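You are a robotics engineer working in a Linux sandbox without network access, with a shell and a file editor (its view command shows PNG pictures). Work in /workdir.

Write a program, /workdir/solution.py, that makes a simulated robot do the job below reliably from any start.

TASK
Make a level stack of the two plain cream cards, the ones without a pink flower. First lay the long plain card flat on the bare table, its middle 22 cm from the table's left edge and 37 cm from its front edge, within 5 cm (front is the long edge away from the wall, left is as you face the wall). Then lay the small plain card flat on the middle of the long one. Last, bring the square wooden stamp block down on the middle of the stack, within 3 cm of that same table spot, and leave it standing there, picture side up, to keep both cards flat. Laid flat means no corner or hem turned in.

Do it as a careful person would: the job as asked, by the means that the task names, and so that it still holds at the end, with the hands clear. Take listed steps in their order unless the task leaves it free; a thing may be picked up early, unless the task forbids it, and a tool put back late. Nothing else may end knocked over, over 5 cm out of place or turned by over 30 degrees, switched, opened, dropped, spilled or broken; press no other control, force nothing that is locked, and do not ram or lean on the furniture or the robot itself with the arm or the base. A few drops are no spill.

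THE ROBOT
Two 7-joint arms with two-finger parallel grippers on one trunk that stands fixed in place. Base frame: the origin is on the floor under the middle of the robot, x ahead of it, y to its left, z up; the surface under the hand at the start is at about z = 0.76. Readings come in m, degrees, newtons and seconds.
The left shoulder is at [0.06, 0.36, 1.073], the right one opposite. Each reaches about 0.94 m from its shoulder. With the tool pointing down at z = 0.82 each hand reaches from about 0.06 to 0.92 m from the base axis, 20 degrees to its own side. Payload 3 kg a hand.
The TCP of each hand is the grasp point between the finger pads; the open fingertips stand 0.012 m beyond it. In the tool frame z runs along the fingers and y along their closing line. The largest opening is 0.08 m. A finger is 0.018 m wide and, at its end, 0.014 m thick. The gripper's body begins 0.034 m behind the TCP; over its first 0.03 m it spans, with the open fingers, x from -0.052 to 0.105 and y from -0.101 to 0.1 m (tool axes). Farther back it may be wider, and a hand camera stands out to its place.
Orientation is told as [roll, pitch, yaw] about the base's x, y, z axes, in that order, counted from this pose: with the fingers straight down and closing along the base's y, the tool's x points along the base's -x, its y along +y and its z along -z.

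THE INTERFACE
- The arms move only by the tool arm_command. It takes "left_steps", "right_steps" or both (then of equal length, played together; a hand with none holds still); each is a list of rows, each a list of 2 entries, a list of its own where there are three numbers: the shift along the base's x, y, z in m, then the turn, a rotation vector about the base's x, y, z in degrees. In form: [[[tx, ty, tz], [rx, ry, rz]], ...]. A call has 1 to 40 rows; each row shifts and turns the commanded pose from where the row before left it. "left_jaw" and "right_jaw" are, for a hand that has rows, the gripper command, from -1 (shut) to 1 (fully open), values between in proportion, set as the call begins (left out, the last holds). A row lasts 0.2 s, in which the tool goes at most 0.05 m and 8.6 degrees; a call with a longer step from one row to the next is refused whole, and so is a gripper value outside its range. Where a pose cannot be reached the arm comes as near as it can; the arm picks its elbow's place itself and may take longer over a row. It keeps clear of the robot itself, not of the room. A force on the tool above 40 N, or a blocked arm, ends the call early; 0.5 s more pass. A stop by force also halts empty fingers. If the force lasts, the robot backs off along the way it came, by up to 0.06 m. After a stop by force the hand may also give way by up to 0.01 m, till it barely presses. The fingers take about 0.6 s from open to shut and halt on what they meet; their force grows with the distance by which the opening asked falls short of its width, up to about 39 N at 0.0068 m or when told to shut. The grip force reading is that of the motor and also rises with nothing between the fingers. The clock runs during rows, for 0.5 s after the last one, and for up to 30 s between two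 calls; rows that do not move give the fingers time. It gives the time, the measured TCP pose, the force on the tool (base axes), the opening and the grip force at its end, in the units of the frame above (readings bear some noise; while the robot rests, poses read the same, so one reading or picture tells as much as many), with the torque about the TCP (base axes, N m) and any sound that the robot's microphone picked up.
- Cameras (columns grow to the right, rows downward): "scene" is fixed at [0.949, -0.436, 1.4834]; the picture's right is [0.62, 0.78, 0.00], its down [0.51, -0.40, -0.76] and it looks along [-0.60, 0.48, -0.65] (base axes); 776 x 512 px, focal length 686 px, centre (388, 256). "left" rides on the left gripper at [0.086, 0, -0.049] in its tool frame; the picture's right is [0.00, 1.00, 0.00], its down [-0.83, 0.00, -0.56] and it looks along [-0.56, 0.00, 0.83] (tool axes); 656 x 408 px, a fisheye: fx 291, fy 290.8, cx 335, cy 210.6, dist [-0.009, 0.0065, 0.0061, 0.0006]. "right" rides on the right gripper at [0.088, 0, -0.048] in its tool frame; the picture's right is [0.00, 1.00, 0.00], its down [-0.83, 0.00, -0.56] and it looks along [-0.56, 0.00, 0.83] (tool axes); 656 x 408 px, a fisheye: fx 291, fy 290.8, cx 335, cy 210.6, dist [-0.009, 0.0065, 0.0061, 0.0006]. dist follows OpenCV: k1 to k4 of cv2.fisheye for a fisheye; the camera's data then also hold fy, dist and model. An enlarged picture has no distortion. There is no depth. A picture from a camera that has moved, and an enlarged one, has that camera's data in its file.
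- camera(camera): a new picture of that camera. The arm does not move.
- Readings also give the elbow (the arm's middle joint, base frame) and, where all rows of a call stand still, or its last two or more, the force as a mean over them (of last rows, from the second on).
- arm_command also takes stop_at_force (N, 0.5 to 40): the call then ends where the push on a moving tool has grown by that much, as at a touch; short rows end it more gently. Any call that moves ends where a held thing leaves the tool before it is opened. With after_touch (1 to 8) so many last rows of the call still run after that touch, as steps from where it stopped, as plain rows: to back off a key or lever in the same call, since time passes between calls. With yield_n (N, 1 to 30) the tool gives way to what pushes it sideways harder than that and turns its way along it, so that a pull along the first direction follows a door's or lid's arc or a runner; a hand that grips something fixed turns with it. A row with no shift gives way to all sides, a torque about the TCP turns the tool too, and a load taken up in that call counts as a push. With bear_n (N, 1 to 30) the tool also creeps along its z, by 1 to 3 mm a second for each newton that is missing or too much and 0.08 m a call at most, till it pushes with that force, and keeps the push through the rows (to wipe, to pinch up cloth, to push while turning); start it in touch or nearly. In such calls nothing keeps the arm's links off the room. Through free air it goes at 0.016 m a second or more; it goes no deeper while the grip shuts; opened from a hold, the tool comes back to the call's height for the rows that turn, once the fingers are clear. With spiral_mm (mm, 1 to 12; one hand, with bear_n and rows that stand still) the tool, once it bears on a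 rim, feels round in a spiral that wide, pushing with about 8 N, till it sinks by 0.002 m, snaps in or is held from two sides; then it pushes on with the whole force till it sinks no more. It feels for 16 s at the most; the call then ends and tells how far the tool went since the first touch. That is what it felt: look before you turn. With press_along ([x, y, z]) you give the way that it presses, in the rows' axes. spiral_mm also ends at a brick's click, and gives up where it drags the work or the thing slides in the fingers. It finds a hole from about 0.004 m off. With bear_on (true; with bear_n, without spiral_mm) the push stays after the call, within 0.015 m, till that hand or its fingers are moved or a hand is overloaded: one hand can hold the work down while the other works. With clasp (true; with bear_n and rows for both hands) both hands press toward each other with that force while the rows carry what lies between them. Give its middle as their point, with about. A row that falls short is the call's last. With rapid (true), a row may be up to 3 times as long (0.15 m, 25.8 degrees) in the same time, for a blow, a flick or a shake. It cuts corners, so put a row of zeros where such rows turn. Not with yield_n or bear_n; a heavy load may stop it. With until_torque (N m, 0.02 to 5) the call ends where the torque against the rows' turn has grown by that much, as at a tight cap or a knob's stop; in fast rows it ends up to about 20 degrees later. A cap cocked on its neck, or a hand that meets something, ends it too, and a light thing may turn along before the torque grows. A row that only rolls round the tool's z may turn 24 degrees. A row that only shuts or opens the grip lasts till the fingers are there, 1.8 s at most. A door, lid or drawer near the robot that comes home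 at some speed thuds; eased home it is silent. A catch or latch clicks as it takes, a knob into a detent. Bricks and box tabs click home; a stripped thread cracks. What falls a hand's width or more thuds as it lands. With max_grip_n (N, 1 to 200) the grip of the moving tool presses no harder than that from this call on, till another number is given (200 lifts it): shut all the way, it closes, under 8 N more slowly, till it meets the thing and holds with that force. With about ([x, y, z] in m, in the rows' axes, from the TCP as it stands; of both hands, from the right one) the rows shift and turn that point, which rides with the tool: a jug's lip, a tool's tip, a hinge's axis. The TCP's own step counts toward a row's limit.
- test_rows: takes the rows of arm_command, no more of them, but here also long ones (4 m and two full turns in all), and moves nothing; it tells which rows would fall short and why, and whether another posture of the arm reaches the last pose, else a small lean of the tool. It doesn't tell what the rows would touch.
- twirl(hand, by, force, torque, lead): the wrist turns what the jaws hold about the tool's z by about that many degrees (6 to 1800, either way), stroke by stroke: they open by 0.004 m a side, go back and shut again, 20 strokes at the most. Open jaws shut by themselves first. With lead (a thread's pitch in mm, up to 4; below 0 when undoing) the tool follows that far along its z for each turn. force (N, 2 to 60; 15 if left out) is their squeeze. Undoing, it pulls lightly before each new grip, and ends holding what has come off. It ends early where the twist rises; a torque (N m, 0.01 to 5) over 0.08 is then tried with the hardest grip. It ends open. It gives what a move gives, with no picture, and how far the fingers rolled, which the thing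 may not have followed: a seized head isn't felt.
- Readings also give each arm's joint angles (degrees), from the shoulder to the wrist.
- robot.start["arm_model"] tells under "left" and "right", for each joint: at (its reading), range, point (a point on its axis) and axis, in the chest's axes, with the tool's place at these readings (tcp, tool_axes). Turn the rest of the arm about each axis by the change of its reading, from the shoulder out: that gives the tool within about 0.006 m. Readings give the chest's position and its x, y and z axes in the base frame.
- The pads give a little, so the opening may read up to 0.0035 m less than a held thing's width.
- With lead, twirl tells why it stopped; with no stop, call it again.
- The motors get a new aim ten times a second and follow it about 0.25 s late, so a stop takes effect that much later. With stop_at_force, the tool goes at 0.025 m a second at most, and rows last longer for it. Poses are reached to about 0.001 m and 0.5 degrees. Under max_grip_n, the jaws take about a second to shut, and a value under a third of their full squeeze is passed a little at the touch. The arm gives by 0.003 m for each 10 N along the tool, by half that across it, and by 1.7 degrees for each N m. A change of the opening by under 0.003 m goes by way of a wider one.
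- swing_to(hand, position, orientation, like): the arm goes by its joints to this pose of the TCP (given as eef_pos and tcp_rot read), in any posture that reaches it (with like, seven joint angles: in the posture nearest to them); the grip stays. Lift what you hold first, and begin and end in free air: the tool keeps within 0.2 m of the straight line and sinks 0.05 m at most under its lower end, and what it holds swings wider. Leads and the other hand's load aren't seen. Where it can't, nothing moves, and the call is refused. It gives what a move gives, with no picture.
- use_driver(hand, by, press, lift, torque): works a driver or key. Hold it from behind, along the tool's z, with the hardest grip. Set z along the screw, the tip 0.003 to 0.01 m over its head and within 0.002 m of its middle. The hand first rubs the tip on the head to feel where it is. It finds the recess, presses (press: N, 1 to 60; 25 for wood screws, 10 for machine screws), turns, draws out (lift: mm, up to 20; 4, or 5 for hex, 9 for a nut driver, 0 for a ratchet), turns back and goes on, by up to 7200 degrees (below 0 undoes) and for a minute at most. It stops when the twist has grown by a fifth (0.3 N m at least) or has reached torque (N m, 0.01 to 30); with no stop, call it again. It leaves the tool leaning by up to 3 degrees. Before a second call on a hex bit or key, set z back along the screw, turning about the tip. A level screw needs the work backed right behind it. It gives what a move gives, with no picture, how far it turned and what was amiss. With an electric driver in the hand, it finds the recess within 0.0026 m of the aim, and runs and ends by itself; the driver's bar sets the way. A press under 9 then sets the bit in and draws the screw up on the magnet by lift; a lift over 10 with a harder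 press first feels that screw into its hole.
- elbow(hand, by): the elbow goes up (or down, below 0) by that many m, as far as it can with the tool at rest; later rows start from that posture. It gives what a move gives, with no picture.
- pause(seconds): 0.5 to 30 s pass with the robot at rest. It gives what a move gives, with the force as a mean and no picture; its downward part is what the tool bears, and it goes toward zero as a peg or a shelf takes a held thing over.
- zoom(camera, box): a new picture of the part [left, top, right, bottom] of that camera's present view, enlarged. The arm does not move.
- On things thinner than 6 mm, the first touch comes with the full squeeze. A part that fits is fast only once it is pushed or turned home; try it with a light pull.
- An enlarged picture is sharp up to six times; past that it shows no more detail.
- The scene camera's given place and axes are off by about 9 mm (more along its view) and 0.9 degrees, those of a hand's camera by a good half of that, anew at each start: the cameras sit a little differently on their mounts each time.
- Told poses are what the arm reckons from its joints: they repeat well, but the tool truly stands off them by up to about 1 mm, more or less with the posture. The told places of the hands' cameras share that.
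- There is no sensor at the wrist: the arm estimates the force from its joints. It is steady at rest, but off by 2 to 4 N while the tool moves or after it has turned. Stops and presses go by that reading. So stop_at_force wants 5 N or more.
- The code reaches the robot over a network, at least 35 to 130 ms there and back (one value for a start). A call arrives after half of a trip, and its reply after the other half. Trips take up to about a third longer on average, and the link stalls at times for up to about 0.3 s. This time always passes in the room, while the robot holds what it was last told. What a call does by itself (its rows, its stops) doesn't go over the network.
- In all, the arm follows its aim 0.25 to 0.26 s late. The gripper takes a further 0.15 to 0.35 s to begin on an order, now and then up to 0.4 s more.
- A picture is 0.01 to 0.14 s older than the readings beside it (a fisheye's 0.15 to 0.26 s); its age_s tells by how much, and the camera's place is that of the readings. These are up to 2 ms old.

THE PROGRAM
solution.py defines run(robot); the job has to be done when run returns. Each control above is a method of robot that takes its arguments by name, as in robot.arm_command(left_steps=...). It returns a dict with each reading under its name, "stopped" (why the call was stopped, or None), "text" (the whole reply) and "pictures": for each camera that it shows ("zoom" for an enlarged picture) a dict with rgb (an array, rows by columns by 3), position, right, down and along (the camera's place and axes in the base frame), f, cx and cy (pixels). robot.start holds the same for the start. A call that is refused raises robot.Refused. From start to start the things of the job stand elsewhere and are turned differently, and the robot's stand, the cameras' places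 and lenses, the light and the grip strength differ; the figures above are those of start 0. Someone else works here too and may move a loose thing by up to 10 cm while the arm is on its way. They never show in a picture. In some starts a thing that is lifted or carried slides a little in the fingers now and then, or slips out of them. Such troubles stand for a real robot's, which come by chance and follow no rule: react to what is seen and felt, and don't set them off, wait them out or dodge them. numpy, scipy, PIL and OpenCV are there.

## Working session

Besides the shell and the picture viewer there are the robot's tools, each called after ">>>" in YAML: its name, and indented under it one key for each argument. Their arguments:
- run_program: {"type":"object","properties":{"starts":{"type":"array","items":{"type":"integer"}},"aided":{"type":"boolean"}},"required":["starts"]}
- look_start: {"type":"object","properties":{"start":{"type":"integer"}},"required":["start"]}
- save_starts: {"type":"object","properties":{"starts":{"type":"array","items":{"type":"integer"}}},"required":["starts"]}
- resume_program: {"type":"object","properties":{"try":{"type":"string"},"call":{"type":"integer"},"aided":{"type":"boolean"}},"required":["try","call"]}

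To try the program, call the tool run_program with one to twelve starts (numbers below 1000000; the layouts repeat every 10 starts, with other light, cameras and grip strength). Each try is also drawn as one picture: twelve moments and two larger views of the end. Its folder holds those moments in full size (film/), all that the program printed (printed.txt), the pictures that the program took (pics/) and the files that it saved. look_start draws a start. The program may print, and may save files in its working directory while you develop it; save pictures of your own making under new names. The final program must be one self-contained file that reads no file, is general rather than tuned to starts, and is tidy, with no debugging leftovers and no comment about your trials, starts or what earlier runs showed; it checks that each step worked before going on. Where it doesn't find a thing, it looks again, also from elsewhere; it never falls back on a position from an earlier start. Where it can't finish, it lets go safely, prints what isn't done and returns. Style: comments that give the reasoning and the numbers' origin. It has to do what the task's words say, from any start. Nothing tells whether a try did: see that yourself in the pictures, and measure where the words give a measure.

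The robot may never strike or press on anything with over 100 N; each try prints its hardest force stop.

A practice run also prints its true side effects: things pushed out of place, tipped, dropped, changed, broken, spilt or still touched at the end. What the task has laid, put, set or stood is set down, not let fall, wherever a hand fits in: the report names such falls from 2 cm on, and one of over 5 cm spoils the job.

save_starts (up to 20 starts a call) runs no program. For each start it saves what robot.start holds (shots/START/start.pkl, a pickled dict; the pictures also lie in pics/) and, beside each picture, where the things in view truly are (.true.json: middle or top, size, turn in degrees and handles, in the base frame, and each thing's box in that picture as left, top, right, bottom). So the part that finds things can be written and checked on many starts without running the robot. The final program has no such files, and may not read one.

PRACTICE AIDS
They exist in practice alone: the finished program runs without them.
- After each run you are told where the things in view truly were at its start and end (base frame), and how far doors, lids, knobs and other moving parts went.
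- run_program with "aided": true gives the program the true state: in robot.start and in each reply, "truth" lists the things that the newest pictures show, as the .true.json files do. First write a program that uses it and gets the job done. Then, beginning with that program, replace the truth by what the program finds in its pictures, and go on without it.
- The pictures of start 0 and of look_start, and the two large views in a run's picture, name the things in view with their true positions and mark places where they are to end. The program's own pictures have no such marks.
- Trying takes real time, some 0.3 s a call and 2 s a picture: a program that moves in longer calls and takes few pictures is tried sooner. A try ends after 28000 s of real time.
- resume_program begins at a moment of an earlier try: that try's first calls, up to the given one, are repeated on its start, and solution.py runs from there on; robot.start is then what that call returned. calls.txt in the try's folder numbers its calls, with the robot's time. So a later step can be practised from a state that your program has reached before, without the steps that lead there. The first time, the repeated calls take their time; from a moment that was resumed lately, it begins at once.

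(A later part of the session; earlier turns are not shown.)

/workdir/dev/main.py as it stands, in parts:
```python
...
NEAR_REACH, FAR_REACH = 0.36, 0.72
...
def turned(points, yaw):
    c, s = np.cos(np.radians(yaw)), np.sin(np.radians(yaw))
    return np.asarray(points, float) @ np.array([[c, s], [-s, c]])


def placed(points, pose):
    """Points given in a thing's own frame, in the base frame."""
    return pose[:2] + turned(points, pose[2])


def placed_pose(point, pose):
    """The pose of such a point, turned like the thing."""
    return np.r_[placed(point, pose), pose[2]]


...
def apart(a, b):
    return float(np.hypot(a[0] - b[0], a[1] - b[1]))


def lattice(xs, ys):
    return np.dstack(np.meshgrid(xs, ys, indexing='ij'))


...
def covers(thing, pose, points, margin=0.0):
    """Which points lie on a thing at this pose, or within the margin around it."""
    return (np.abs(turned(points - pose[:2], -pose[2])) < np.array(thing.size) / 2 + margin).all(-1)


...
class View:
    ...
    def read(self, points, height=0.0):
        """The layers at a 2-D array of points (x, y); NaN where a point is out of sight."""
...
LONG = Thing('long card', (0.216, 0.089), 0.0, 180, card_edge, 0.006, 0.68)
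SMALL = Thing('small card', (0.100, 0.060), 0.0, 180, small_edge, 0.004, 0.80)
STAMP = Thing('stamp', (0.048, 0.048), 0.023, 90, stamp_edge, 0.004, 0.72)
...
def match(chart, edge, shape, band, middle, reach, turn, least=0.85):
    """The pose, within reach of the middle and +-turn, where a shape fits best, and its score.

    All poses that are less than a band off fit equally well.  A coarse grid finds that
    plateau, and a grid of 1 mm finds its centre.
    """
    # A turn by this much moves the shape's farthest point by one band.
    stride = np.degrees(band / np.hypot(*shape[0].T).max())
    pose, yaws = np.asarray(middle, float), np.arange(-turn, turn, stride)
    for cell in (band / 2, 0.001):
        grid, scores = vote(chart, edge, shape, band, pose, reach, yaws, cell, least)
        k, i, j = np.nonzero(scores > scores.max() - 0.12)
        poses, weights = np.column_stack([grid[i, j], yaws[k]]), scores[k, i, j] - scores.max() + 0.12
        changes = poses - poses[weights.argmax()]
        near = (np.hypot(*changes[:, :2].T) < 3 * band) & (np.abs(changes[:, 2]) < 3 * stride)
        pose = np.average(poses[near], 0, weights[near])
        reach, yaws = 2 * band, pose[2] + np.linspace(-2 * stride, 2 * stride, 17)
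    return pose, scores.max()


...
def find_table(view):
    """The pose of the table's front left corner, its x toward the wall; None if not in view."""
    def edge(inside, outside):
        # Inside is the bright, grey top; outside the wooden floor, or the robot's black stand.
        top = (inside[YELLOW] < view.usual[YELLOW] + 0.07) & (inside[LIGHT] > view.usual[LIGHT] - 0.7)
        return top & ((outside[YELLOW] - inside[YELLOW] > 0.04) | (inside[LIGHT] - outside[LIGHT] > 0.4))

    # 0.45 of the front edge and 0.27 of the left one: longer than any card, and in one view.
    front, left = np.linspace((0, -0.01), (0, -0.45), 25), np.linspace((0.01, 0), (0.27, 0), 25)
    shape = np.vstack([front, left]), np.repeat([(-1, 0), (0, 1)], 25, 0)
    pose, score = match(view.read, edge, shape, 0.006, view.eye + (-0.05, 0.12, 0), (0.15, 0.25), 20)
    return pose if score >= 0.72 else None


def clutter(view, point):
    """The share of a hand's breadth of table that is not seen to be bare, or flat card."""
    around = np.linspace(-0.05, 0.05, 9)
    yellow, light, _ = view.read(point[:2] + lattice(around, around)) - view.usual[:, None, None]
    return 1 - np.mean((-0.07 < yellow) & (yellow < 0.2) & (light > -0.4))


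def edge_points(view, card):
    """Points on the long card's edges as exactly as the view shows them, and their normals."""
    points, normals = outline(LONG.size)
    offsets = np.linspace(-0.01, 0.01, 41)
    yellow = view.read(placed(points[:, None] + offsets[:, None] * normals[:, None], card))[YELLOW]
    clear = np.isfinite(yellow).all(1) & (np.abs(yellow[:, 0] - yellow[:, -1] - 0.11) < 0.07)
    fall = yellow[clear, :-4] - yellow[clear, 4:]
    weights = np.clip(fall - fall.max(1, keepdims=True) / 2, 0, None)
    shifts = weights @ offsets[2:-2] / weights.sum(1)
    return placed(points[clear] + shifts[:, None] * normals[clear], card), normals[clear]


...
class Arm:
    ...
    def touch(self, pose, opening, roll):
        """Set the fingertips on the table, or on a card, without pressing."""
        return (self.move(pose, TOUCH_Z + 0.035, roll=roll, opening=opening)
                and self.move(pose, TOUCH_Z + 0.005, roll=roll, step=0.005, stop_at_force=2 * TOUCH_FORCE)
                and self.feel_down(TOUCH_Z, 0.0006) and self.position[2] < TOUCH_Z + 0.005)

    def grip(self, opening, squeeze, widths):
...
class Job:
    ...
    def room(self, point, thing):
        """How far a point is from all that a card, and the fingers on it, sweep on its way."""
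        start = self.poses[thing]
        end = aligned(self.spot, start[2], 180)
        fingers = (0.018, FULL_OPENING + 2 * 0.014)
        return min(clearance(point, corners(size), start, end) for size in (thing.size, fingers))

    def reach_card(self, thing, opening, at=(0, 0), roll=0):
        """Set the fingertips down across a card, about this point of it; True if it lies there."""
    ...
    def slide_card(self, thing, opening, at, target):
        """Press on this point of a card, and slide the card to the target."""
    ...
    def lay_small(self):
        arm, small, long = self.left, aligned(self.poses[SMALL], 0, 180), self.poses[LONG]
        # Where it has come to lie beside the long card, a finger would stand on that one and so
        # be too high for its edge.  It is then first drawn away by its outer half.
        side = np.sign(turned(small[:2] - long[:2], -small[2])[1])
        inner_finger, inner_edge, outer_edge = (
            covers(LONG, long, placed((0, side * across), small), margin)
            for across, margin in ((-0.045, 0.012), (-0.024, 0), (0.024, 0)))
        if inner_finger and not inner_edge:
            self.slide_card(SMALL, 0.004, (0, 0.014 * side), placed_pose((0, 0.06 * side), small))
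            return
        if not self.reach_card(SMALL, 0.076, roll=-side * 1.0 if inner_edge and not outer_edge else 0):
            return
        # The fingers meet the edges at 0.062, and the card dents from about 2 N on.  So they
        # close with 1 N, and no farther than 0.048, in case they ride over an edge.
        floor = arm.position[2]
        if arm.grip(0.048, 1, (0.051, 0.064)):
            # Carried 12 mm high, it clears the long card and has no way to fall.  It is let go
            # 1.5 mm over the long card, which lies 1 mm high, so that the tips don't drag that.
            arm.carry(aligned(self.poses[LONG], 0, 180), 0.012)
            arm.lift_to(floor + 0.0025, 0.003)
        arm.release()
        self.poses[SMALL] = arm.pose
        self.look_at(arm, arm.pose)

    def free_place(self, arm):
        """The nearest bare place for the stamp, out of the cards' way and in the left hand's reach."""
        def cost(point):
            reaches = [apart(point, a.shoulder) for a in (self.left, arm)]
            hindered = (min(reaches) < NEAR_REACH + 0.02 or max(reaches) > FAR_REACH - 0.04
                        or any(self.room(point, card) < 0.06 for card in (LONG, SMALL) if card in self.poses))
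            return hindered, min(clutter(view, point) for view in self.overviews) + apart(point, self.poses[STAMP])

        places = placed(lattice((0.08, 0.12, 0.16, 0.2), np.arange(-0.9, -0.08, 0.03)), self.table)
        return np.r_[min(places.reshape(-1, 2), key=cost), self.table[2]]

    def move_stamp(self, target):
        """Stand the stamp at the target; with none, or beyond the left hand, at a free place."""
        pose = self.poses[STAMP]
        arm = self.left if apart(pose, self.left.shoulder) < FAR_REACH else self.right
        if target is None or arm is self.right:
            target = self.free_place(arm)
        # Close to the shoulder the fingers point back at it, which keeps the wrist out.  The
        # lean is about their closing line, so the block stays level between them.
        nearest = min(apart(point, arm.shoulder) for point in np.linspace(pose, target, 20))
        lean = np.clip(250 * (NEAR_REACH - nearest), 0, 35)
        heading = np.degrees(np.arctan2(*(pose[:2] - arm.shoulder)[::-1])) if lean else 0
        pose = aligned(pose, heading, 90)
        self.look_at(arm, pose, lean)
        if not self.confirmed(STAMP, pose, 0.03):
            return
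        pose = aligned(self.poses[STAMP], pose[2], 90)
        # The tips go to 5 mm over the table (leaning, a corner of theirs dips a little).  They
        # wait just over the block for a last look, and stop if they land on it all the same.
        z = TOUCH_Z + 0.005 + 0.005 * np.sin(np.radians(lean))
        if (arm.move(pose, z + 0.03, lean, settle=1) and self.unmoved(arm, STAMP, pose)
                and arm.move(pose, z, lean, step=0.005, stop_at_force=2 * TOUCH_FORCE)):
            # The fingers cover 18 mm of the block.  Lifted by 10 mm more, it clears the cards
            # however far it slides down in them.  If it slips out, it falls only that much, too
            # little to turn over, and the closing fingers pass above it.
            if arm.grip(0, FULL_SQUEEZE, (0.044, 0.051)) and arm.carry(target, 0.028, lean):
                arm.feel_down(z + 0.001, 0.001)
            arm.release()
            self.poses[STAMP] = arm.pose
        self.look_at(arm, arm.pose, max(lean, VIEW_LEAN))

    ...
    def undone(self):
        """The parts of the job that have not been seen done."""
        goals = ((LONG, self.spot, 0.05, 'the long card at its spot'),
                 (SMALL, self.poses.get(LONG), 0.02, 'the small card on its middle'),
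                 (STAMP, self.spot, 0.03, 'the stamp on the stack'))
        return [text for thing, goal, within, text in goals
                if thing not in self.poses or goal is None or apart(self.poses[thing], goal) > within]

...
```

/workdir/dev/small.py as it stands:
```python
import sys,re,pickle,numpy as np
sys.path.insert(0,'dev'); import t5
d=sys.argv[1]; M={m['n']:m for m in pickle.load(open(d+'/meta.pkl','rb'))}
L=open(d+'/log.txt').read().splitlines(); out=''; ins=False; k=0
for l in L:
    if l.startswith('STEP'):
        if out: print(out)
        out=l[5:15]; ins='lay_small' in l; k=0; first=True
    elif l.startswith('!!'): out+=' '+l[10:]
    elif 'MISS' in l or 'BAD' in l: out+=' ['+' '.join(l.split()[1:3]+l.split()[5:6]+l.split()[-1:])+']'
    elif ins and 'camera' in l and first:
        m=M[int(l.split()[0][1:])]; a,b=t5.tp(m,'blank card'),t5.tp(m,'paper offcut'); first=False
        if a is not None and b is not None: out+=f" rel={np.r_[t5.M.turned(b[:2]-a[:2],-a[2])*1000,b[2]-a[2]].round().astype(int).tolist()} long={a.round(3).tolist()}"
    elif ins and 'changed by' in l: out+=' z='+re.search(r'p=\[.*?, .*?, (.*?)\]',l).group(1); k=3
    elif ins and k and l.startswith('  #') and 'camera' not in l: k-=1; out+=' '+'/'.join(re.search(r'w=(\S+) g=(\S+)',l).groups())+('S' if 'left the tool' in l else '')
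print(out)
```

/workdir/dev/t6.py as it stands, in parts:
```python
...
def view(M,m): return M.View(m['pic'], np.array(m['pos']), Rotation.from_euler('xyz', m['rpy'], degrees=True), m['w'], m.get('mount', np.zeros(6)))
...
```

>>> run_program:
  starts: [28,26]
  aided: true

```text
start 28: the program ran to its end; ended at 596 s after 395 calls; force stops 0; side effects: none; picture: runs/025_start28/film.png
truly, at the start (base frame, m): blank card middle [0.37, 0.13, 0.76], its own corners [[0.261, 0.17, 0.76], [0.264, 0.082, 0.76], [0.479, 0.089, 0.76], [0.476, 0.178, 0.76]], 100% lying open; table left side top [0.58, 0.28, 0.76], turned -90.0 degrees; paper offcut middle [0.35, -0.03, 0.76], its own corners [[0.304, 0.006, 0.76], [0.297, -0.054, 0.76], [0.396, -0.066, 0.76], [0.403, -0.006, 0.76]], 100% lying open; rose rubber stamp middle [0.232, -0.219, 0.771], turned -10.0 degrees; white lamp head middle [0.796, 0.134, 1.188], turned to -0.0 degrees (shut 0.0, open 35.0); porcelain palette middle [0.679, -0.166, 0.771], turned -55.0 degrees; cutting mat middle [0.701, -0.25, 0.761], turned -90.0 degrees; pink ink pad lid middle [0.762, 0.245, 0.774], turned -87.0 degrees; green ink pad lid middle [0.762, 0.34, 0.774], turned -94.0 degrees; pink ink pad middle [0.762, 0.245, 0.767], turned -87.0 degrees; green ink pad middle [0.762, 0.34, 0.767], turned -94.0 degrees; stamped flower card middle [0.643, -0.322, 0.763], its own corners [[0.535, -0.278, 0.763], [0.536, -0.367, 0.763], [0.752, -0.365, 0.763], [0.751, -0.277, 0.763]], 100% lying open; blue ink pad lid middle [0.762, 0.435, 0.774], turned -88.0 degrees; blue ink pad middle [0.762, 0.435, 0.767], turned -88.0 degrees
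truly, at the end (base frame, m): blank card middle [0.58, 0.288, 0.76], its own corners [[0.473, 0.335, 0.76], [0.471, 0.247, 0.76], [0.686, 0.241, 0.76], [0.689, 0.33, 0.76]], 100% lying open; table left side top [0.58, 0.28, 0.76], turned -90.0 degrees; paper offcut middle [0.535, 0.268, 0.761], its own corners [[0.48, 0.287, 0.761], [0.493, 0.229, 0.761], [0.589, 0.249, 0.761], [0.576, 0.307, 0.761]], 100% lying open; rose rubber stamp middle [0.232, -0.219, 0.771], turned -10.0 degrees; water brush middle [0.721, -0.441, 0.77], turned -178.0 degrees; stamped flower card middle [0.643, -0.322, 0.763], its own corners [[0.535, -0.278, 0.763], [0.536, -0.367, 0.763], [0.752, -0.365, 0.763], [0.751, -0.277, 0.763]], 100% lying open
truly, parts that move: white lamp head turns from 0 (shut) to 35 (open) degrees: -0 at the start, -0 to -0 on the way, -0 at the end

start 26: the program ran to its end; ended at 328 s after 194 calls; force stops 0; side effects: none; picture: runs/025_start26/film.png
truly, at the start (base frame, m): blank card middle [0.42, -0.02, 0.76], its own corners [[0.311, 0.02, 0.76], [0.314, -0.068, 0.76], [0.529, -0.061, 0.76], [0.526, 0.028, 0.76]], 100% lying open; table left side top [0.63, 0.13, 0.76], turned -90.0 degrees; paper offcut middle [0.4, -0.18, 0.76], its own corners [[0.354, -0.144, 0.76], [0.347, -0.204, 0.76], [0.446, -0.216, 0.76], [0.453, -0.156, 0.76]], 100% lying open; rose rubber stamp middle [0.293, -0.375, 0.771], turned -132.0 degrees; green ink pad lid middle [0.812, 0.19, 0.774], turned -94.0 degrees; green ink pad middle [0.812, 0.19, 0.767], turned -94.0 degrees; pink ink pad lid middle [0.812, 0.095, 0.774], turned -87.0 degrees; pink ink pad middle [0.812, 0.095, 0.767], turned -87.0 degrees; blue ink pad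 lid middle [0.812, 0.285, 0.774], turned -88.0 degrees; blue ink pad middle [0.812, 0.285, 0.767], turned -88.0 degrees; porcelain palette middle [0.729, -0.316, 0.771], turned -55.0 degrees; white lamp head middle [0.846, -0.016, 1.188], turned to -0.0 degrees (shut 0.0, open 35.0); cutting mat middle [0.751, -0.4, 0.761], turned -90.0 degrees; stamped flower card middle [0.693, -0.472, 0.763], its own corners [[0.585, -0.428, 0.763], [0.586, -0.517, 0.763], [0.802, -0.515, 0.763], [0.801, -0.427, 0.763]], 100% lying open; purple ink cap middle [0.975, 0.178, 0.822], turned -88.0 degrees; blue ink cap middle [0.975, 0.144, 0.822], turned -97.0 degrees
truly, at the end (base frame, m): blank card middle [0.626, 0.135, 0.76], its own corners [[0.523, 0.188, 0.76], [0.515, 0.1, 0.76], [0.73, 0.082, 0.76], [0.738, 0.17, 0.76]], 100% lying open; table left side top [0.63, 0.13, 0.76], turned -90.0 degrees; paper offcut middle [0.627, 0.136, 0.761], its own corners [[0.58, 0.171, 0.761], [0.575, 0.111, 0.761], [0.674, 0.102, 0.761], [0.679, 0.162, 0.761]], 100% lying open; rose rubber stamp middle [0.625, 0.138, 0.773], turned -95.0 degrees; stamped flower card middle [0.693, -0.472, 0.763], its own corners [[0.585, -0.428, 0.763], [0.586, -0.517, 0.763], [0.802, -0.515, 0.763], [0.801, -0.427, 0.763]], 100% lying open
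truly, parts that move: white lamp head turns from 0 (shut) to 35 (open) degrees: -0 at the start, -0 to -0 on the way, -0 at the end
```

```bash
cd /workdir; python dev/small.py runs/025_start28 | cut -c1-220; echo; python dev/small.py runs/025_start26 | cut -c1-220
```

```text
measure_ta
calibrate
measure_ta
lay_long
lay_small rel=[-225, -311, -6] long=[0.58, 0.277, -0.928] z=0.7723 0.0585/2.2S 0.0585/2.0 offset (-0.03, -0.054, 0) 0.0585/1.4
lay_small rel=[-29, -55, 1] long=[0.58, 0.277, -0.928] z=0.7728 0.057/1.5 0.057/1.6 offset (0.0, -0.062, 4) 0.057/1.4
lay_small rel=[1, -61, 4] long=[0.58, 0.277, -0.928] z=0.773 0.0483/0.0 0.0483/0.2 0.0802/0.0
lay_small rel=[2, -52, 7] long=[0.58, 0.282, -0.796] z=0.7729 0.0555/0.9 0.0555/1.9 offset (-0.02, -0.035, -10) 0.0555/2.2
lay_small rel=[-18, -35, -10] long=[0.58, 0.282, -0.796] z=0.7727 0.0536/1.8 0.0536/1.4 offset (0.01, 0.05, 0) 0.0536/1.5
lay_small rel=[13, 57, -2] long=[0.579, 0.274, 0.265] z=0.773 0.054/0.9 0.054/0.5 offset (-0.05, -0.056, 20) 0.054/0.6
lay_small rel=[-41, -42, 16] long=[0.579, 0.274, 0.398] z=0.773 0.0524/1.0 0.0524/1.3 0.049/0.0S
lay_small rel=[-41, -42, 15] long=[0.579, 0.274, 0.265] z=0.7731 0.0479/0.1 0.0486/0.0 0.0798/0.1
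lay_small rel=[-41, -41, 17] long=[0.576, 0.286, -1.061] z=0.7727 0.0524/1.1 0.0524/0.8 0.0502/0.4S
lay_small rel=[-41, -41, 17] long=[0.576, 0.286, -1.193] z=0.773 0.0517/1.8 0.0517/1.5 0.0502/0.1S
lay_small rel=[-44, -31, 13] long=[0.578, 0.281, 1.459] z=0.7729 0.0483/0.0 0.0483/0.1 0.0802/0.1
lay_long
lay_small rel=[-44, -30, 14] long=[0.58, 0.281, -1.061] z=0.773 0.0483/0.0S 0.0483/0.0 0.0802/0.2
lay_small rel=[-45, -26, 15] long=[0.578, 0.289, -3.312] z=0.7729 0.0483/0.4 0.0483/0.3 0.0802/0.1
lay_long
lay_small rel=[-45, -24, 16] long=[0.581, 0.278, -1.326] z=0.773 0.0479/0.8 0.0479/0.2 0.0798/0.0
lay_small rel=[-46, -22, 16] long=[0.58, 0.279, -1.724] z=0.7731 0.0475/0.1 0.0479/0.0 0.0802/0.1
lay_small rel=[-46, -21, 16] long=[0.578, 0.287, -3.982] z=0.7734 0.0475/0.1 0.0475/0.3 0.0794/0.1
lay_long
lay_small rel=[-39, -42, 16] long=[0.582, 0.278, -1.326] z=0.7731 0.0479/0.4S 0.0479/0.3 0.0798/0.1
lay_small rel=[-40, -39, 16] long=[0.582, 0.28, -2.651] z=0.7728 0.0521/0.9 0.0521/0.8 0.0509/0.1S
lay_small rel=[-40, -39, 16] long=[0.582, 0.28, -2.783] z=0.7729 0.0475/0.5 0.0475/0.4 0.0794/0.0
lay_small rel=[-40, -36, 19] long=[0.582, 0.284, -5.29] z=0.7729 0.0464/1.8 0.0467/0.1 0.0798/0.0
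lay_long
lay_small rel=[-40, -34, 18] long=[0.58, 0.279, -0.531] z=0.7728 0.046/0.1 0.0467/0.0 0.0798/0.1
lay_small rel=[-41, -33, 18] long=[0.579, 0.285, -3.585] z=0.7728 0.0494/1.7 0.0494/1.9 0.0802/0.0
lay_small rel=[-42, -29, 17] long=[0.58, 0.283, -2.254] z=0.7727 0.0498/1.4 0.0498/2.4 0.0794/0.1
lay_small rel=[-44, -22, 13] long=[0.581, 0.28, 1.591] z=0.7729 0.046/0.1 0.0467/0.1 0.0798/0.0
lay_small rel=[-44, -22, 13] long=[0.582, 0.283, 0.265] z=0.7729 0.046/0.2 0.0479/0.8 0.0802/0.1
withdraw

measure_ta
calibrate
measure_ta
lay_long
lay_small rel=[-228, -308, -7] long=[0.629, 0.126, -0.265] z=0.7723 0.0592/2.0 0.0592/2.6 offset (-0.03, -0.054, 0) 0.0592/1.8
lay_small rel=[-30, -54, 0] long=[0.629, 0.126, -0.265] z=0.773 0.0586/2.0 0.0586/1.5 offset (0.0, -0.062, 4) 0.0586/1.2
lay_small rel=[1, -60, 4] long=[0.629, 0.126, -0.265] z=0.7727 0.053/0.9 0.053/1.0 offset (-0.02, -0.035, -10) 0.0518/0.0S
lay_small rel=[0, -58, 4] long=[0.629, 0.129, 0.265] z=0.7729 0.0573/1.3 0.0573/1.7 offset (0.01, 0.05, 0) 0.0573/1.6
lay_small rel=[11, 51, 0] long=[0.629, 0.129, 0.265] z=0.7733 0.0471/0.0 0.048/0.1 0.08/0.0
lay_small rel=[11, 47, -1] long=[0.628, 0.126, 0.531] z=0.7727 0.0555/1.2 0.0555/2.0 offset (-0.05, -0.056, 20) 0.0555/1.2
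lay_small rel=[-51, -58, 20] long=[0.628, 0.13, 0.796] z=0.7732 0.048/0.3 0.048/0.0 0.08/0.0
lay_small rel=[-52, -53, 21] long=[0.626, 0.135, -4.653] z=0.7728 0.0555/1.2 0.0555/1.4 0.0555/1.2
move_stamp
move_stamp
move_stamp
move_stamp
withdraw
```

```bash
cd /workdir && python - <<'E'
s=open('dev/main.py').read()
def rep(a,b):
    global s
    assert s.count(a)==1,(a,s.count(a))
    s=s.replace(a,b)
a=s.index("        # Where it has come to lie beside the long card")
b=s.index("        # The fingers meet the edges at 0.062")
s=s[:a]+'''        outward = np.sign(turned(small[:2] - long[:2], -small[2])[1])

        def on_long(across, margin=0.0):
            return covers(LONG, long, placed((0, outward * across), small), margin)

        # After a slip the inner finger, 0.045 from the middle, may come down on the long card,
        # 1 mm too high for an edge on the table.  If the small card lies beside the long one,
        # it is then first drawn away by its outer half.  If it lies across its edge, the hand
        # rolls by a degree, which lowers the outer finger by 1.5 mm.
        if on_long(-0.045, 0.012) and not on_long(-0.024):
            self.slide_card(SMALL, 0.004, (0, 0.014 * outward), placed_pose((0, 0.06 * outward), small))
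            return
        roll = -outward if on_long(-0.024) and not on_long(0.024) else 0
        if not self.reach_card(SMALL, 0.076, roll=roll):
            return
'''+s[b:]
rep('''    All poses that are less than a band off fit equally well.  A coarse grid finds that
    plateau, and a grid of 1 mm finds its centre.
''','''    All poses that are less than a band off fit equally well, but for the grain, which tips
    about one point in eight.  A coarse grid finds that plateau, one of 1 mm its centre.
''')
rep('''    return pose if score >= 0.72 else None
''','''    return pose if score >= 0.72 else None    # one edge alone gives 0.5
''')
rep('''    yellow, light, _ = view.read(point[:2] + lattice(around, around)) - view.usual[:, None, None]
''','''    yellow, light, _ = view.read(point[:2] + lattice(around, around)) - view.usual[:, None, None]
    # Cards are yellower than the table by 0.10 and wood by 0.35; the mat is darker by 0.5.
''')
rep('''    clear = np.isfinite(yellow).all(1)''','''    # Only cuts that show the whole step from card to table, and nothing else, are used.
    clear = np.isfinite(yellow).all(1)''')
rep('''        places = placed(lattice((0.08''','''        # The strip along the front edge is the part of the table that both hands reach well.
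        places = placed(lattice((0.08''')
rep('''            # The fingers cover 18 mm of the block.  Lifted by 10 mm more, it clears the cards
            # however far it slides down in them.  If it slips out, it falls only that much, too
            # little to turn over, and the closing fingers pass above it.
''','''            # The fingers cover 18 mm of the block.  Lifted by 10 mm more, it clears the cards
            # however far it slides down in them.  If it slips out, its fall is too short to turn
            # it over, and the closing fingers pass above it.  The pads give by up to 0.0035.
''')
rep('''        """Set the fingertips on the table, or on a card, without pressing."""
''','''        """Set the fingertips on the table, or on a card, without pressing.

        They take their opening above the stamp's height, and feel their way for the last 5 mm.
        """
''')
rep('''        """The parts of the job that have not been seen done."""
''','''        """The parts of the job that have not been seen done, by the task's own measures."""
''')
rep('''(SMALL, self.poses.get(LONG), 0.02, 'the small card''','''(SMALL, self.poses.get(LONG), 0.014, 'the small card''')
open('dev/main.py','w').write(s)
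E
awk 'length>108{print FILENAME": "FNR": "length}' dev/main.py; wc -l dev/main.py; grep -n -i -E "start|trial|run |tried|earlier" dev/main.py; sed -n '/^class Job/,$p' dev/main.py | sed -n '/def room/,/def free_place/p'
```

```text
dev/main.py: 685: 110
dev/main.py: 686: 115
764 dev/main.py
107:def clearance(point, shape, start, end):
109:    swept = np.vstack([placed(shape, pose) for pose in np.linspace(start, end, 7)])
137:        # In the lamp's warm light, red is the first to run out of range; green then stands in.
366:        self.readings = dict(robot.start)
611:        start = self.poses[thing]
612:        end = aligned(self.spot, start[2], 180)
614:        return min(clearance(point, corners(size), start, end) for size in (thing.size, fingers))
    def room(self, point, thing):
        """How far a point is from all that a card, and the fingers on it, sweep on its way."""
        start = self.poses[thing]
        end = aligned(self.spot, start[2], 180)
        fingers = (0.018, FULL_OPENING + 2 * 0.014)
        return min(clearance(point, corners(size), start, end) for size in (thing.size, fingers))

    def reach_card(self, thing, opening, at=(0, 0), roll=0):
        """Set the fingertips down across a card, about this point of it; True if it lies there."""
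        arm, pose = self.left, aligned(self.poses[thing], 0, 180)
        # From 0.02 farther back the long card's near end is in view, too.
        self.look_at(arm, placed_pose((-0.02, 0), pose), lean=0)
        if not self.confirmed(thing, pose, 0.03) or self.next_thing() is not thing:
            return False
        # The stamp's corners are 0.034 from its middle.
        if STAMP in self.poses and self.room(self.poses[STAMP], thing) < 0.038:
            self.move_stamp(None)
            return False
        pose = aligned(self.poses[thing], pose[2], 180)
        if arm.touch(placed_pose(at, pose), opening, roll) and self.unmoved(arm, thing, pose):
            return True
        self.look_at(arm, pose)
        return False

    def slide_card(self, thing, opening, at, target):
        """Press on this point of a card, and slide the card to the target."""
        arm = self.left
        if not self.reach_card(thing, opening, at):
            return
        # 2 mm deeper, the arm's give makes about 6 N: the pads then drag the card along.
        if arm.shift((0, 0, -0.002), 0.0003):
            x, y, turn = placed_pose(at, target) - arm.pose
            arm.shift((x, y, 0), 0.009, (0, 0, turn), turn_step=2)
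        self.poses[thing] = placed_pose(np.negative(at), arm.pose)
        self.look_at(arm, self.poses[thing])

    def lay_long(self):
        # A folded arm presses unevenly, so near its shoulder the far half of the card is used.
        along = np.clip(2 * (NEAR_REACH + 0.02 - apart(self.poses[LONG], self.left.shoulder)), 0, 0.06)
        # At 0.05 the tips are well on the card, and far enough apart to steer it.
        self.slide_card(LONG, 0.05, (along, 0), self.spot)

    def lay_small(self):
        arm, small, long = self.left, aligned(self.poses[SMALL], 0, 180), self.poses[LONG]
        outward = np.sign(turned(small[:2] - long[:2], -small[2])[1])

        def on_long(across, margin=0.0):
            return covers(LONG, long, placed((0, outward * across), small), margin)

        # After a slip the inner finger, 0.045 from the middle, may come down on the long card,
        # 1 mm too high for an edge on the table.  If the small card lies beside the long one,
        # it is then first drawn away by its outer half.  If it lies across its edge, the hand
        # rolls by a degree, which lowers the outer finger by 1.5 mm.
        if on_long(-0.045, 0.012) and not on_long(-0.024):
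            self.slide_card(SMALL, 0.004, (0, 0.014 * outward), placed_pose((0, 0.06 * outward), small))
            return
        roll = -outward if on_long(-0.024) and not on_long(0.024) else 0
        if not self.reach_card(SMALL, 0.076, roll=roll):
            return
        # The fingers meet the edges at 0.062, and the card dents from about 2 N on.  So they
        # close with 1 N, and no farther than 0.048, in case they ride over an edge.
        floor = arm.position[2]
        if arm.grip(0.048, 1, (0.051, 0.064)):
            # Carried 12 mm high, it clears the long card and has no way to fall.  It is let go
            # 1.5 mm over the long card, which lies 1 mm high, so that the tips don't drag that.
            arm.carry(aligned(self.poses[LONG], 0, 180), 0.012)
            arm.lift_to(floor + 0.0025, 0.003)
        arm.release()
        self.poses[SMALL] = arm.pose
        self.look_at(arm, arm.pose)

    def free_place(self, arm):
```

```bash
cd /workdir && python - <<'E'
s=open('dev/main.py').read()
a=s.index("        def cost(point):")
b=s.index("        # The strip along the front edge")
print(s[a:b])
s=s[:a]+'''        def cost(point):
            # The margins are for the stamp's corners, 0.034 out, and for where it really lands.
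            reaches = [apart(point, a.shoulder) for a in (self.left, arm)]
            awkward = min(reaches) < NEAR_REACH + 0.02 or max(reaches) > FAR_REACH - 0.04
            in_way = any(self.room(point, card) < 0.06 for card in (LONG, SMALL) if card in self.poses)
            covered = min(clutter(view, point) for view in self.overviews)
            return awkward or in_way, covered + apart(point, self.poses[STAMP])

'''+s[b:]
open('dev/main.py','w').write(s)
E
cp dev/main.py solution.py; python -c "import solution" && awk 'length>108' solution.py
```

```text
        def cost(point):
            reaches = [apart(point, a.shoulder) for a in (self.left, arm)]
            hindered = (min(reaches) < NEAR_REACH + 0.02 or max(reaches) > FAR_REACH - 0.04
                        or any(self.room(point, card) < 0.06 for card in (LONG, SMALL) if card in self.poses))
            return hindered, min(clutter(view, point) for view in self.overviews) + apart(point, self.poses[STAMP])
```

>>> run_program:
  starts: [100,101,102,103,104]

```text
start 100: the program ran to its end; ended at 133 s after 72 calls; force stops 0; side effects: none; picture: runs/026_start100/film.png
truly, at the start (base frame, m): blank card middle [0.37, 0.03, 0.76], its own corners [[0.261, 0.07, 0.76], [0.264, -0.018, 0.76], [0.479, -0.01, 0.76], [0.476, 0.078, 0.76]], 100% lying open; table left side top [0.58, 0.18, 0.76], turned -90.0 degrees; paper offcut middle [0.35, -0.13, 0.76], its own corners [[0.304, -0.094, 0.76], [0.297, -0.154, 0.76], [0.396, -0.166, 0.76], [0.403, -0.106, 0.76]], 100% lying open; rose rubber stamp middle [0.283, -0.388, 0.771], turned 108.0 degrees; white lamp head middle [0.796, 0.034, 1.188], turned to -0.0 degrees (shut 0.0, open 35.0); porcelain palette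 middle [0.679, -0.265, 0.771], turned -55.0 degrees; cutting mat middle [0.701, -0.35, 0.761], turned -90.0 degrees; green ink pad lid middle [0.762, 0.24, 0.774], turned -94.0 degrees; green ink pad middle [0.762, 0.24, 0.767], turned -94.0 degrees; pink ink pad lid middle [0.762, 0.145, 0.774], turned -87.0 degrees; blue ink pad lid middle [0.762, 0.335, 0.774], turned -88.0 degrees; stamped flower card middle [0.643, -0.421, 0.763], its own corners [[0.535, -0.378, 0.763], [0.536, -0.467, 0.763], [0.752, -0.465, 0.763], [0.751, -0.376, 0.763]], 100% lying open; pink ink pad middle [0.762, 0.145, 0.767], turned -87.0 degrees; blue ink pad middle [0.762, 0.335, 0.767], turned -88.0 degrees; water brush head middle [0.719, -0.471, 0.77], turned -178.0 degrees
truly, at the end (base frame, m): blank card middle [0.582, 0.179, 0.76], its own corners [[0.474, 0.224, 0.76], [0.474, 0.136, 0.76], [0.69, 0.134, 0.76], [0.69, 0.223, 0.76]], 100% lying open; table left side top [0.58, 0.18, 0.76], turned -90.0 degrees; paper offcut middle [0.582, 0.18, 0.761], its own corners [[0.532, 0.209, 0.761], [0.533, 0.149, 0.761], [0.632, 0.15, 0.761], [0.632, 0.21, 0.761]], 100% lying open; rose rubber stamp middle [0.583, 0.181, 0.773], turned 91.0 degrees; stamped flower card middle [0.643, -0.421, 0.763], its own corners [[0.535, -0.378, 0.763], [0.536, -0.467, 0.763], [0.752, -0.465, 0.763], [0.751, -0.376, 0.763]], 100% lying open; water brush middle [0.721, -0.541, 0.77], turned -178.0 degrees; water brush head middle [0.719, -0.471, 0.77], turned -178.0 degrees
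truly, parts that move: white lamp head turns from 0 (shut) to 35 (open) degrees: -0 at the start, -0 to -0 on the way, -0 at the end
Done: both cards are stacked at the spot, and the stamp stands on them.

start 101: the program ran to its end; ended at 104 s after 56 calls; force stops 0; side effects: none; picture: runs/026_start101/film.png
truly, at the start (base frame, m): blank card middle [0.42, 0.08, 0.76], its own corners [[0.311, 0.12, 0.76], [0.314, 0.032, 0.76], [0.529, 0.04, 0.76], [0.526, 0.128, 0.76]], 100% lying open; table left side top [0.63, 0.23, 0.76], turned -90.0 degrees; paper offcut middle [0.4, -0.08, 0.76], its own corners [[0.354, -0.044, 0.76], [0.347, -0.104, 0.76], [0.446, -0.116, 0.76], [0.453, -0.056, 0.76]], 100% lying open; rose rubber stamp middle [0.351, -0.195, 0.771], turned 66.0 degrees; porcelain palette middle [0.729, -0.215, 0.771], turned -55.0 degrees; blue ink pad lid middle [0.812, 0.385, 0.774], turned -88.0 degrees; blue ink pad middle [0.812, 0.385, 0.767], turned -88.0 degrees; green ink pad lid middle [0.812, 0.29, 0.774], turned -94.0 degrees; cutting mat middle [0.751, -0.3, 0.761], turned -90.0 degrees; green ink pad middle [0.812, 0.29, 0.767], turned -94.0 degrees; white lamp head middle [0.846, 0.084, 1.188], turned to -0.0 degrees (shut 0.0, open 35.0); stamped flower card middle [0.693, -0.371, 0.763], its own corners [[0.585, -0.328, 0.763], [0.586, -0.417, 0.763], [0.802, -0.415, 0.763], [0.801, -0.326, 0.763]], 100% lying open; pink ink pad lid middle [0.812, 0.195, 0.774], turned -87.0 degrees; pink ink pad middle [0.812, 0.195, 0.767], turned -87.0 degrees
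truly, at the end (base frame, m): blank card middle [0.629, 0.228, 0.76], its own corners [[0.521, 0.272, 0.76], [0.521, 0.184, 0.76], [0.737, 0.184, 0.76], [0.737, 0.273, 0.76]], 100% lying open; table left side top [0.63, 0.23, 0.76], turned -90.0 degrees; paper offcut middle [0.628, 0.229, 0.761], its own corners [[0.578, 0.259, 0.761], [0.578, 0.199, 0.761], [0.678, 0.199, 0.761], [0.678, 0.259, 0.761]], 100% lying open; rose rubber stamp middle [0.627, 0.229, 0.773], turned 90.0 degrees
truly, parts that move: white lamp head turns from 0 (shut) to 35 (open) degrees: -0 at the start, -0 to -0 on the way, -0 at the end
Done: both cards are stacked at the spot, and the stamp stands on them.

start 102: the program ran to its end; ended at 132 s after 72 calls; force stops 0; side effects: none; picture: runs/026_start102/film.png
truly, at the start (base frame, m): blank card middle [0.37, -0.02, 0.76], its own corners [[0.261, 0.02, 0.76], [0.264, -0.068, 0.76], [0.479, -0.06, 0.76], [0.476, 0.028, 0.76]], 100% lying open; table left side top [0.58, 0.13, 0.76], turned -90.0 degrees; paper offcut middle [0.35, -0.18, 0.76], its own corners [[0.304, -0.144, 0.76], [0.297, -0.204, 0.76], [0.396, -0.216, 0.76], [0.403, -0.156, 0.76]], 100% lying open; rose rubber stamp middle [0.355, -0.335, 0.771], turned 117.0 degrees; porcelain palette middle [0.679, -0.315, 0.771], turned -55.0 degrees; cutting mat middle [0.701, -0.4, 0.761], turned -90.0 degrees; stamped flower card middle [0.643, -0.471, 0.763], its own corners [[0.535, -0.428, 0.763], [0.536, -0.517, 0.763], [0.752, -0.515, 0.763], [0.751, -0.426, 0.763]], 100% lying open; green ink pad lid middle [0.762, 0.19, 0.774], turned -94.0 degrees; green ink pad middle [0.762, 0.19, 0.767], turned -94.0 degrees; blue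 ink pad lid middle [0.762, 0.285, 0.774], turned -88.0 degrees; blue ink pad middle [0.762, 0.285, 0.767], turned -88.0 degrees; pink ink pad lid middle [0.762, 0.095, 0.774], turned -87.0 degrees; pink ink pad middle [0.762, 0.095, 0.767], turned -87.0 degrees; water brush head middle [0.719, -0.521, 0.77], turned -178.0 degrees; orange ink cap middle [0.925, 0.212, 0.822], turned -85.0 degrees; purple ink cap middle [0.925, 0.178, 0.822], turned -88.0 degrees
truly, at the end (base frame, m): blank card middle [0.581, 0.13, 0.76], its own corners [[0.473, 0.176, 0.76], [0.473, 0.087, 0.76], [0.689, 0.085, 0.76], [0.689, 0.174, 0.76]], 100% lying open; table left side top [0.58, 0.13, 0.76], turned -90.0 degrees; paper offcut middle [0.58, 0.131, 0.761], its own corners [[0.53, 0.162, 0.761], [0.529, 0.102, 0.761], [0.629, 0.101, 0.761], [0.63, 0.161, 0.761]], 100% lying open; rose rubber stamp middle [0.581, 0.131, 0.773], turned 90.0 degrees; stamped flower card middle [0.643, -0.471, 0.763], its own corners [[0.535, -0.428, 0.763], [0.536, -0.517, 0.763], [0.752, -0.515, 0.763], [0.751, -0.426, 0.763]], 100% lying open; water brush middle [0.721, -0.591, 0.77], turned -178.0 degrees; water brush head middle [0.719, -0.521, 0.77], turned -178.0 degrees; cutting mat middle [0.701, -0.4, 0.761], turned -90.0 degrees
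Done: both cards are stacked at the spot, and the stamp stands on them.

start 103: the program ran to its end; ended at 153 s after 84 calls; force stops 0; side effects: none; picture: runs/026_start103/film.png
truly, at the start (base frame, m): blank card middle [0.37, -0.07, 0.76], its own corners [[0.261, -0.03, 0.76], [0.264, -0.118, 0.76], [0.479, -0.111, 0.76], [0.476, -0.022, 0.76]], 100% lying open; table left side top [0.58, 0.08, 0.76], turned -90.0 degrees; paper offcut middle [0.35, -0.23, 0.76], its own corners [[0.304, -0.194, 0.76], [0.297, -0.254, 0.76], [0.396, -0.266, 0.76], [0.403, -0.206, 0.76]], 100% lying open; rose rubber stamp middle [0.359, -0.367, 0.771], turned -149.0 degrees; porcelain palette middle [0.679, -0.366, 0.771], turned -55.0 degrees; stamped flower card middle [0.643, -0.522, 0.763], its own corners [[0.535, -0.478, 0.763], [0.536, -0.567, 0.763], [0.752, -0.565, 0.763], [0.751, -0.477, 0.763]], 100% lying open; cutting mat middle [0.701, -0.45, 0.761], turned -90.0 degrees; water brush head middle [0.718, -0.571, 0.77], turned -178.0 degrees; green ink pad lid middle [0.762, 0.14, 0.774], turned -94.0 degrees; water brush middle [0.721, -0.641, 0.77], turned -178.0 degrees; pink ink pad lid middle [0.762, 0.045, 0.774], turned -87.0 degrees; green ink pad middle [0.762, 0.14, 0.767], turned -94.0 degrees; pink ink pad middle [0.762, 0.045, 0.767], turned -87.0 degrees; blue ink pad lid middle [0.762, 0.235, 0.774], turned -88.0 degrees; blue ink pad middle [0.762, 0.235, 0.767], turned -88.0 degrees
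truly, at the end (base frame, m): blank card middle [0.581, 0.081, 0.76], its own corners [[0.473, 0.125, 0.76], [0.473, 0.036, 0.76], [0.689, 0.037, 0.76], [0.689, 0.126, 0.76]], 100% lying open; table left side top [0.58, 0.08, 0.76], turned -90.0 degrees; paper offcut middle [0.582, 0.081, 0.761], its own corners [[0.532, 0.111, 0.761], [0.533, 0.051, 0.761], [0.632, 0.052, 0.761], [0.632, 0.112, 0.761]], 100% lying open; rose rubber stamp middle [0.583, 0.082, 0.773], turned -179.0 degrees; stamped flower card middle [0.643, -0.522, 0.763], its own corners [[0.535, -0.478, 0.763], [0.536, -0.567, 0.763], [0.752, -0.565, 0.763], [0.751, -0.477, 0.763]], 100% lying open; water brush head middle [0.718, -0.571, 0.77], turned -178.0 degrees; water brush middle [0.721, -0.641, 0.77], turned -178.0 degrees; cutting mat middle [0.701, -0.45, 0.761], turned -90.0 degrees; porcelain palette middle [0.679, -0.366, 0.771], turned -55.0 degrees
truly, parts that move: water brush tuft turns from 0 (shut) to 65 (open) degrees: 0 at the start, 0 to 0 on the way, 0 at the end
Done: both cards are stacked at the spot, and the stamp stands on them.

start 104: the program ran to its end; ended at 131 s after 72 calls; force stops 0; side effects: none; picture: runs/026_start104/film.png
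truly, at the start (base frame, m): blank card middle [0.37, 0.03, 0.76], its own corners [[0.261, 0.07, 0.76], [0.264, -0.018, 0.76], [0.479, -0.011, 0.76], [0.476, 0.078, 0.76]], 100% lying open; table left side top [0.58, 0.18, 0.76], turned -90.0 degrees; paper offcut middle [0.35, -0.13, 0.76], its own corners [[0.304, -0.094, 0.76], [0.297, -0.154, 0.76], [0.396, -0.166, 0.76], [0.403, -0.106, 0.76]], 100% lying open; rose rubber stamp middle [0.423, -0.442, 0.771], turned -9.0 degrees; porcelain palette middle [0.679, -0.266, 0.771], turned -55.0 degrees; cutting mat middle [0.701, -0.35, 0.761], turned -90.0 degrees; stamped flower card middle [0.643, -0.422, 0.763], its own corners [[0.535, -0.378, 0.763], [0.536, -0.467, 0.763], [0.752, -0.465, 0.763], [0.751, -0.377, 0.763]], 100% lying open; white lamp head middle [0.796, 0.034, 1.188], turned to -0.0 degrees (shut 0.0, open 35.0); water brush head middle [0.718, -0.471, 0.77], turned -178.0 degrees; green ink pad lid middle [0.762, 0.24, 0.774], turned -94.0 degrees; green ink pad middle [0.762, 0.24, 0.767], turned -94.0 degrees; blue ink pad lid middle [0.762, 0.335, 0.774], turned -88.0 degrees; pink ink pad lid middle [0.762, 0.145, 0.774], turned -87.0 degrees; blue ink pad middle [0.762, 0.335, 0.767], turned -88.0 degrees; pink ink pad middle [0.762, 0.145, 0.767], turned -87.0 degrees; water brush middle [0.721, -0.541, 0.77], turned -178.0 degrees
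truly, at the end (base frame, m): blank card middle [0.582, 0.18, 0.76], its own corners [[0.474, 0.223, 0.76], [0.474, 0.135, 0.76], [0.69, 0.136, 0.76], [0.69, 0.225, 0.76]], 100% lying open; table left side top [0.58, 0.18, 0.76], turned -90.0 degrees; paper offcut middle [0.582, 0.179, 0.761], its own corners [[0.532, 0.209, 0.761], [0.532, 0.149, 0.761], [0.632, 0.149, 0.761], [0.632, 0.209, 0.761]], 100% lying open; rose rubber stamp middle [0.58, 0.179, 0.773], turned 0.0 degrees; stamped flower card middle [0.643, -0.422, 0.763], its own corners [[0.535, -0.378, 0.763], [0.536, -0.467, 0.763], [0.752, -0.465, 0.763], [0.751, -0.377, 0.763]], 100% lying open; water brush middle [0.721, -0.541, 0.77], turned -178.0 degrees; water brush head middle [0.718, -0.471, 0.77], turned -178.0 degrees
truly, parts that move: white lamp head turns from 0 (shut) to 35 (open) degrees: -0 at the start, -0 to -0 on the way, -0 at the end
Done: both cards are stacked at the spot, and the stamp stands on them.
```

```bash
cd /workdir; ls runs/026_start103 runs/026_start103/pics | head -50; head -5 runs/026_start103/calls.txt | cut -c1-300; cat dev/mont.py
```

```text
runs/026_start103:
calls.txt
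film
film.png
pics
printed.txt
solution.py

runs/026_start103/pics:
000_left.json
000_left.png
000_right.json
000_right.png
000_scene.json
000_scene.png
002_right.json
002_right.png
006_left.json
006_left.png
009_left.json
009_left.png
011_left.json
011_left.png
014_left.json
014_left.png
016_left.json
016_left.png
018_left.json
018_left.png
021_left.json
021_left.png
026_left.json
026_left.png
032_left.json
032_left.png
035_left.json
035_left.png
040_left.json
040_left.png
047_left.json
047_left.png
049_left.json
049_left.png
055_left.json
055_left.png
066_left.json
066_left.png
070_right.json
070_right.png
072_right.json
1 1.8 s arm_command
2 1.8 s camera
3 4.4 s arm_command
4 6.3 s arm_command
5 6.3 s camera
import sys,glob
from PIL import Image,ImageDraw
def mont(files,out,cols=3,w=520):
    ims=[Image.open(f).convert('RGB') for f in files]
    ims=[i.resize((w,int(i.height*w/i.width))) for i in ims]
    h=max(i.height for i in ims); rows=(len(ims)+cols-1)//cols
    M=Image.new('RGB',(w*cols,h*rows))
    for k,(i,f) in enumerate(zip(ims,files)):
        ImageDraw.Draw(i).text((3,3),'/'.join(f.split('/')[-3:]),fill=(255,0,0))
        M.paste(i,((k%cols)*w,(k//cols)*h))
    M.save(out)
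if __name__=='__main__':
    cols=int(sys.argv[1]); w=int(sys.argv[2])
    mont(sys.argv[3:],'/tmp/m.png',cols,w)
```

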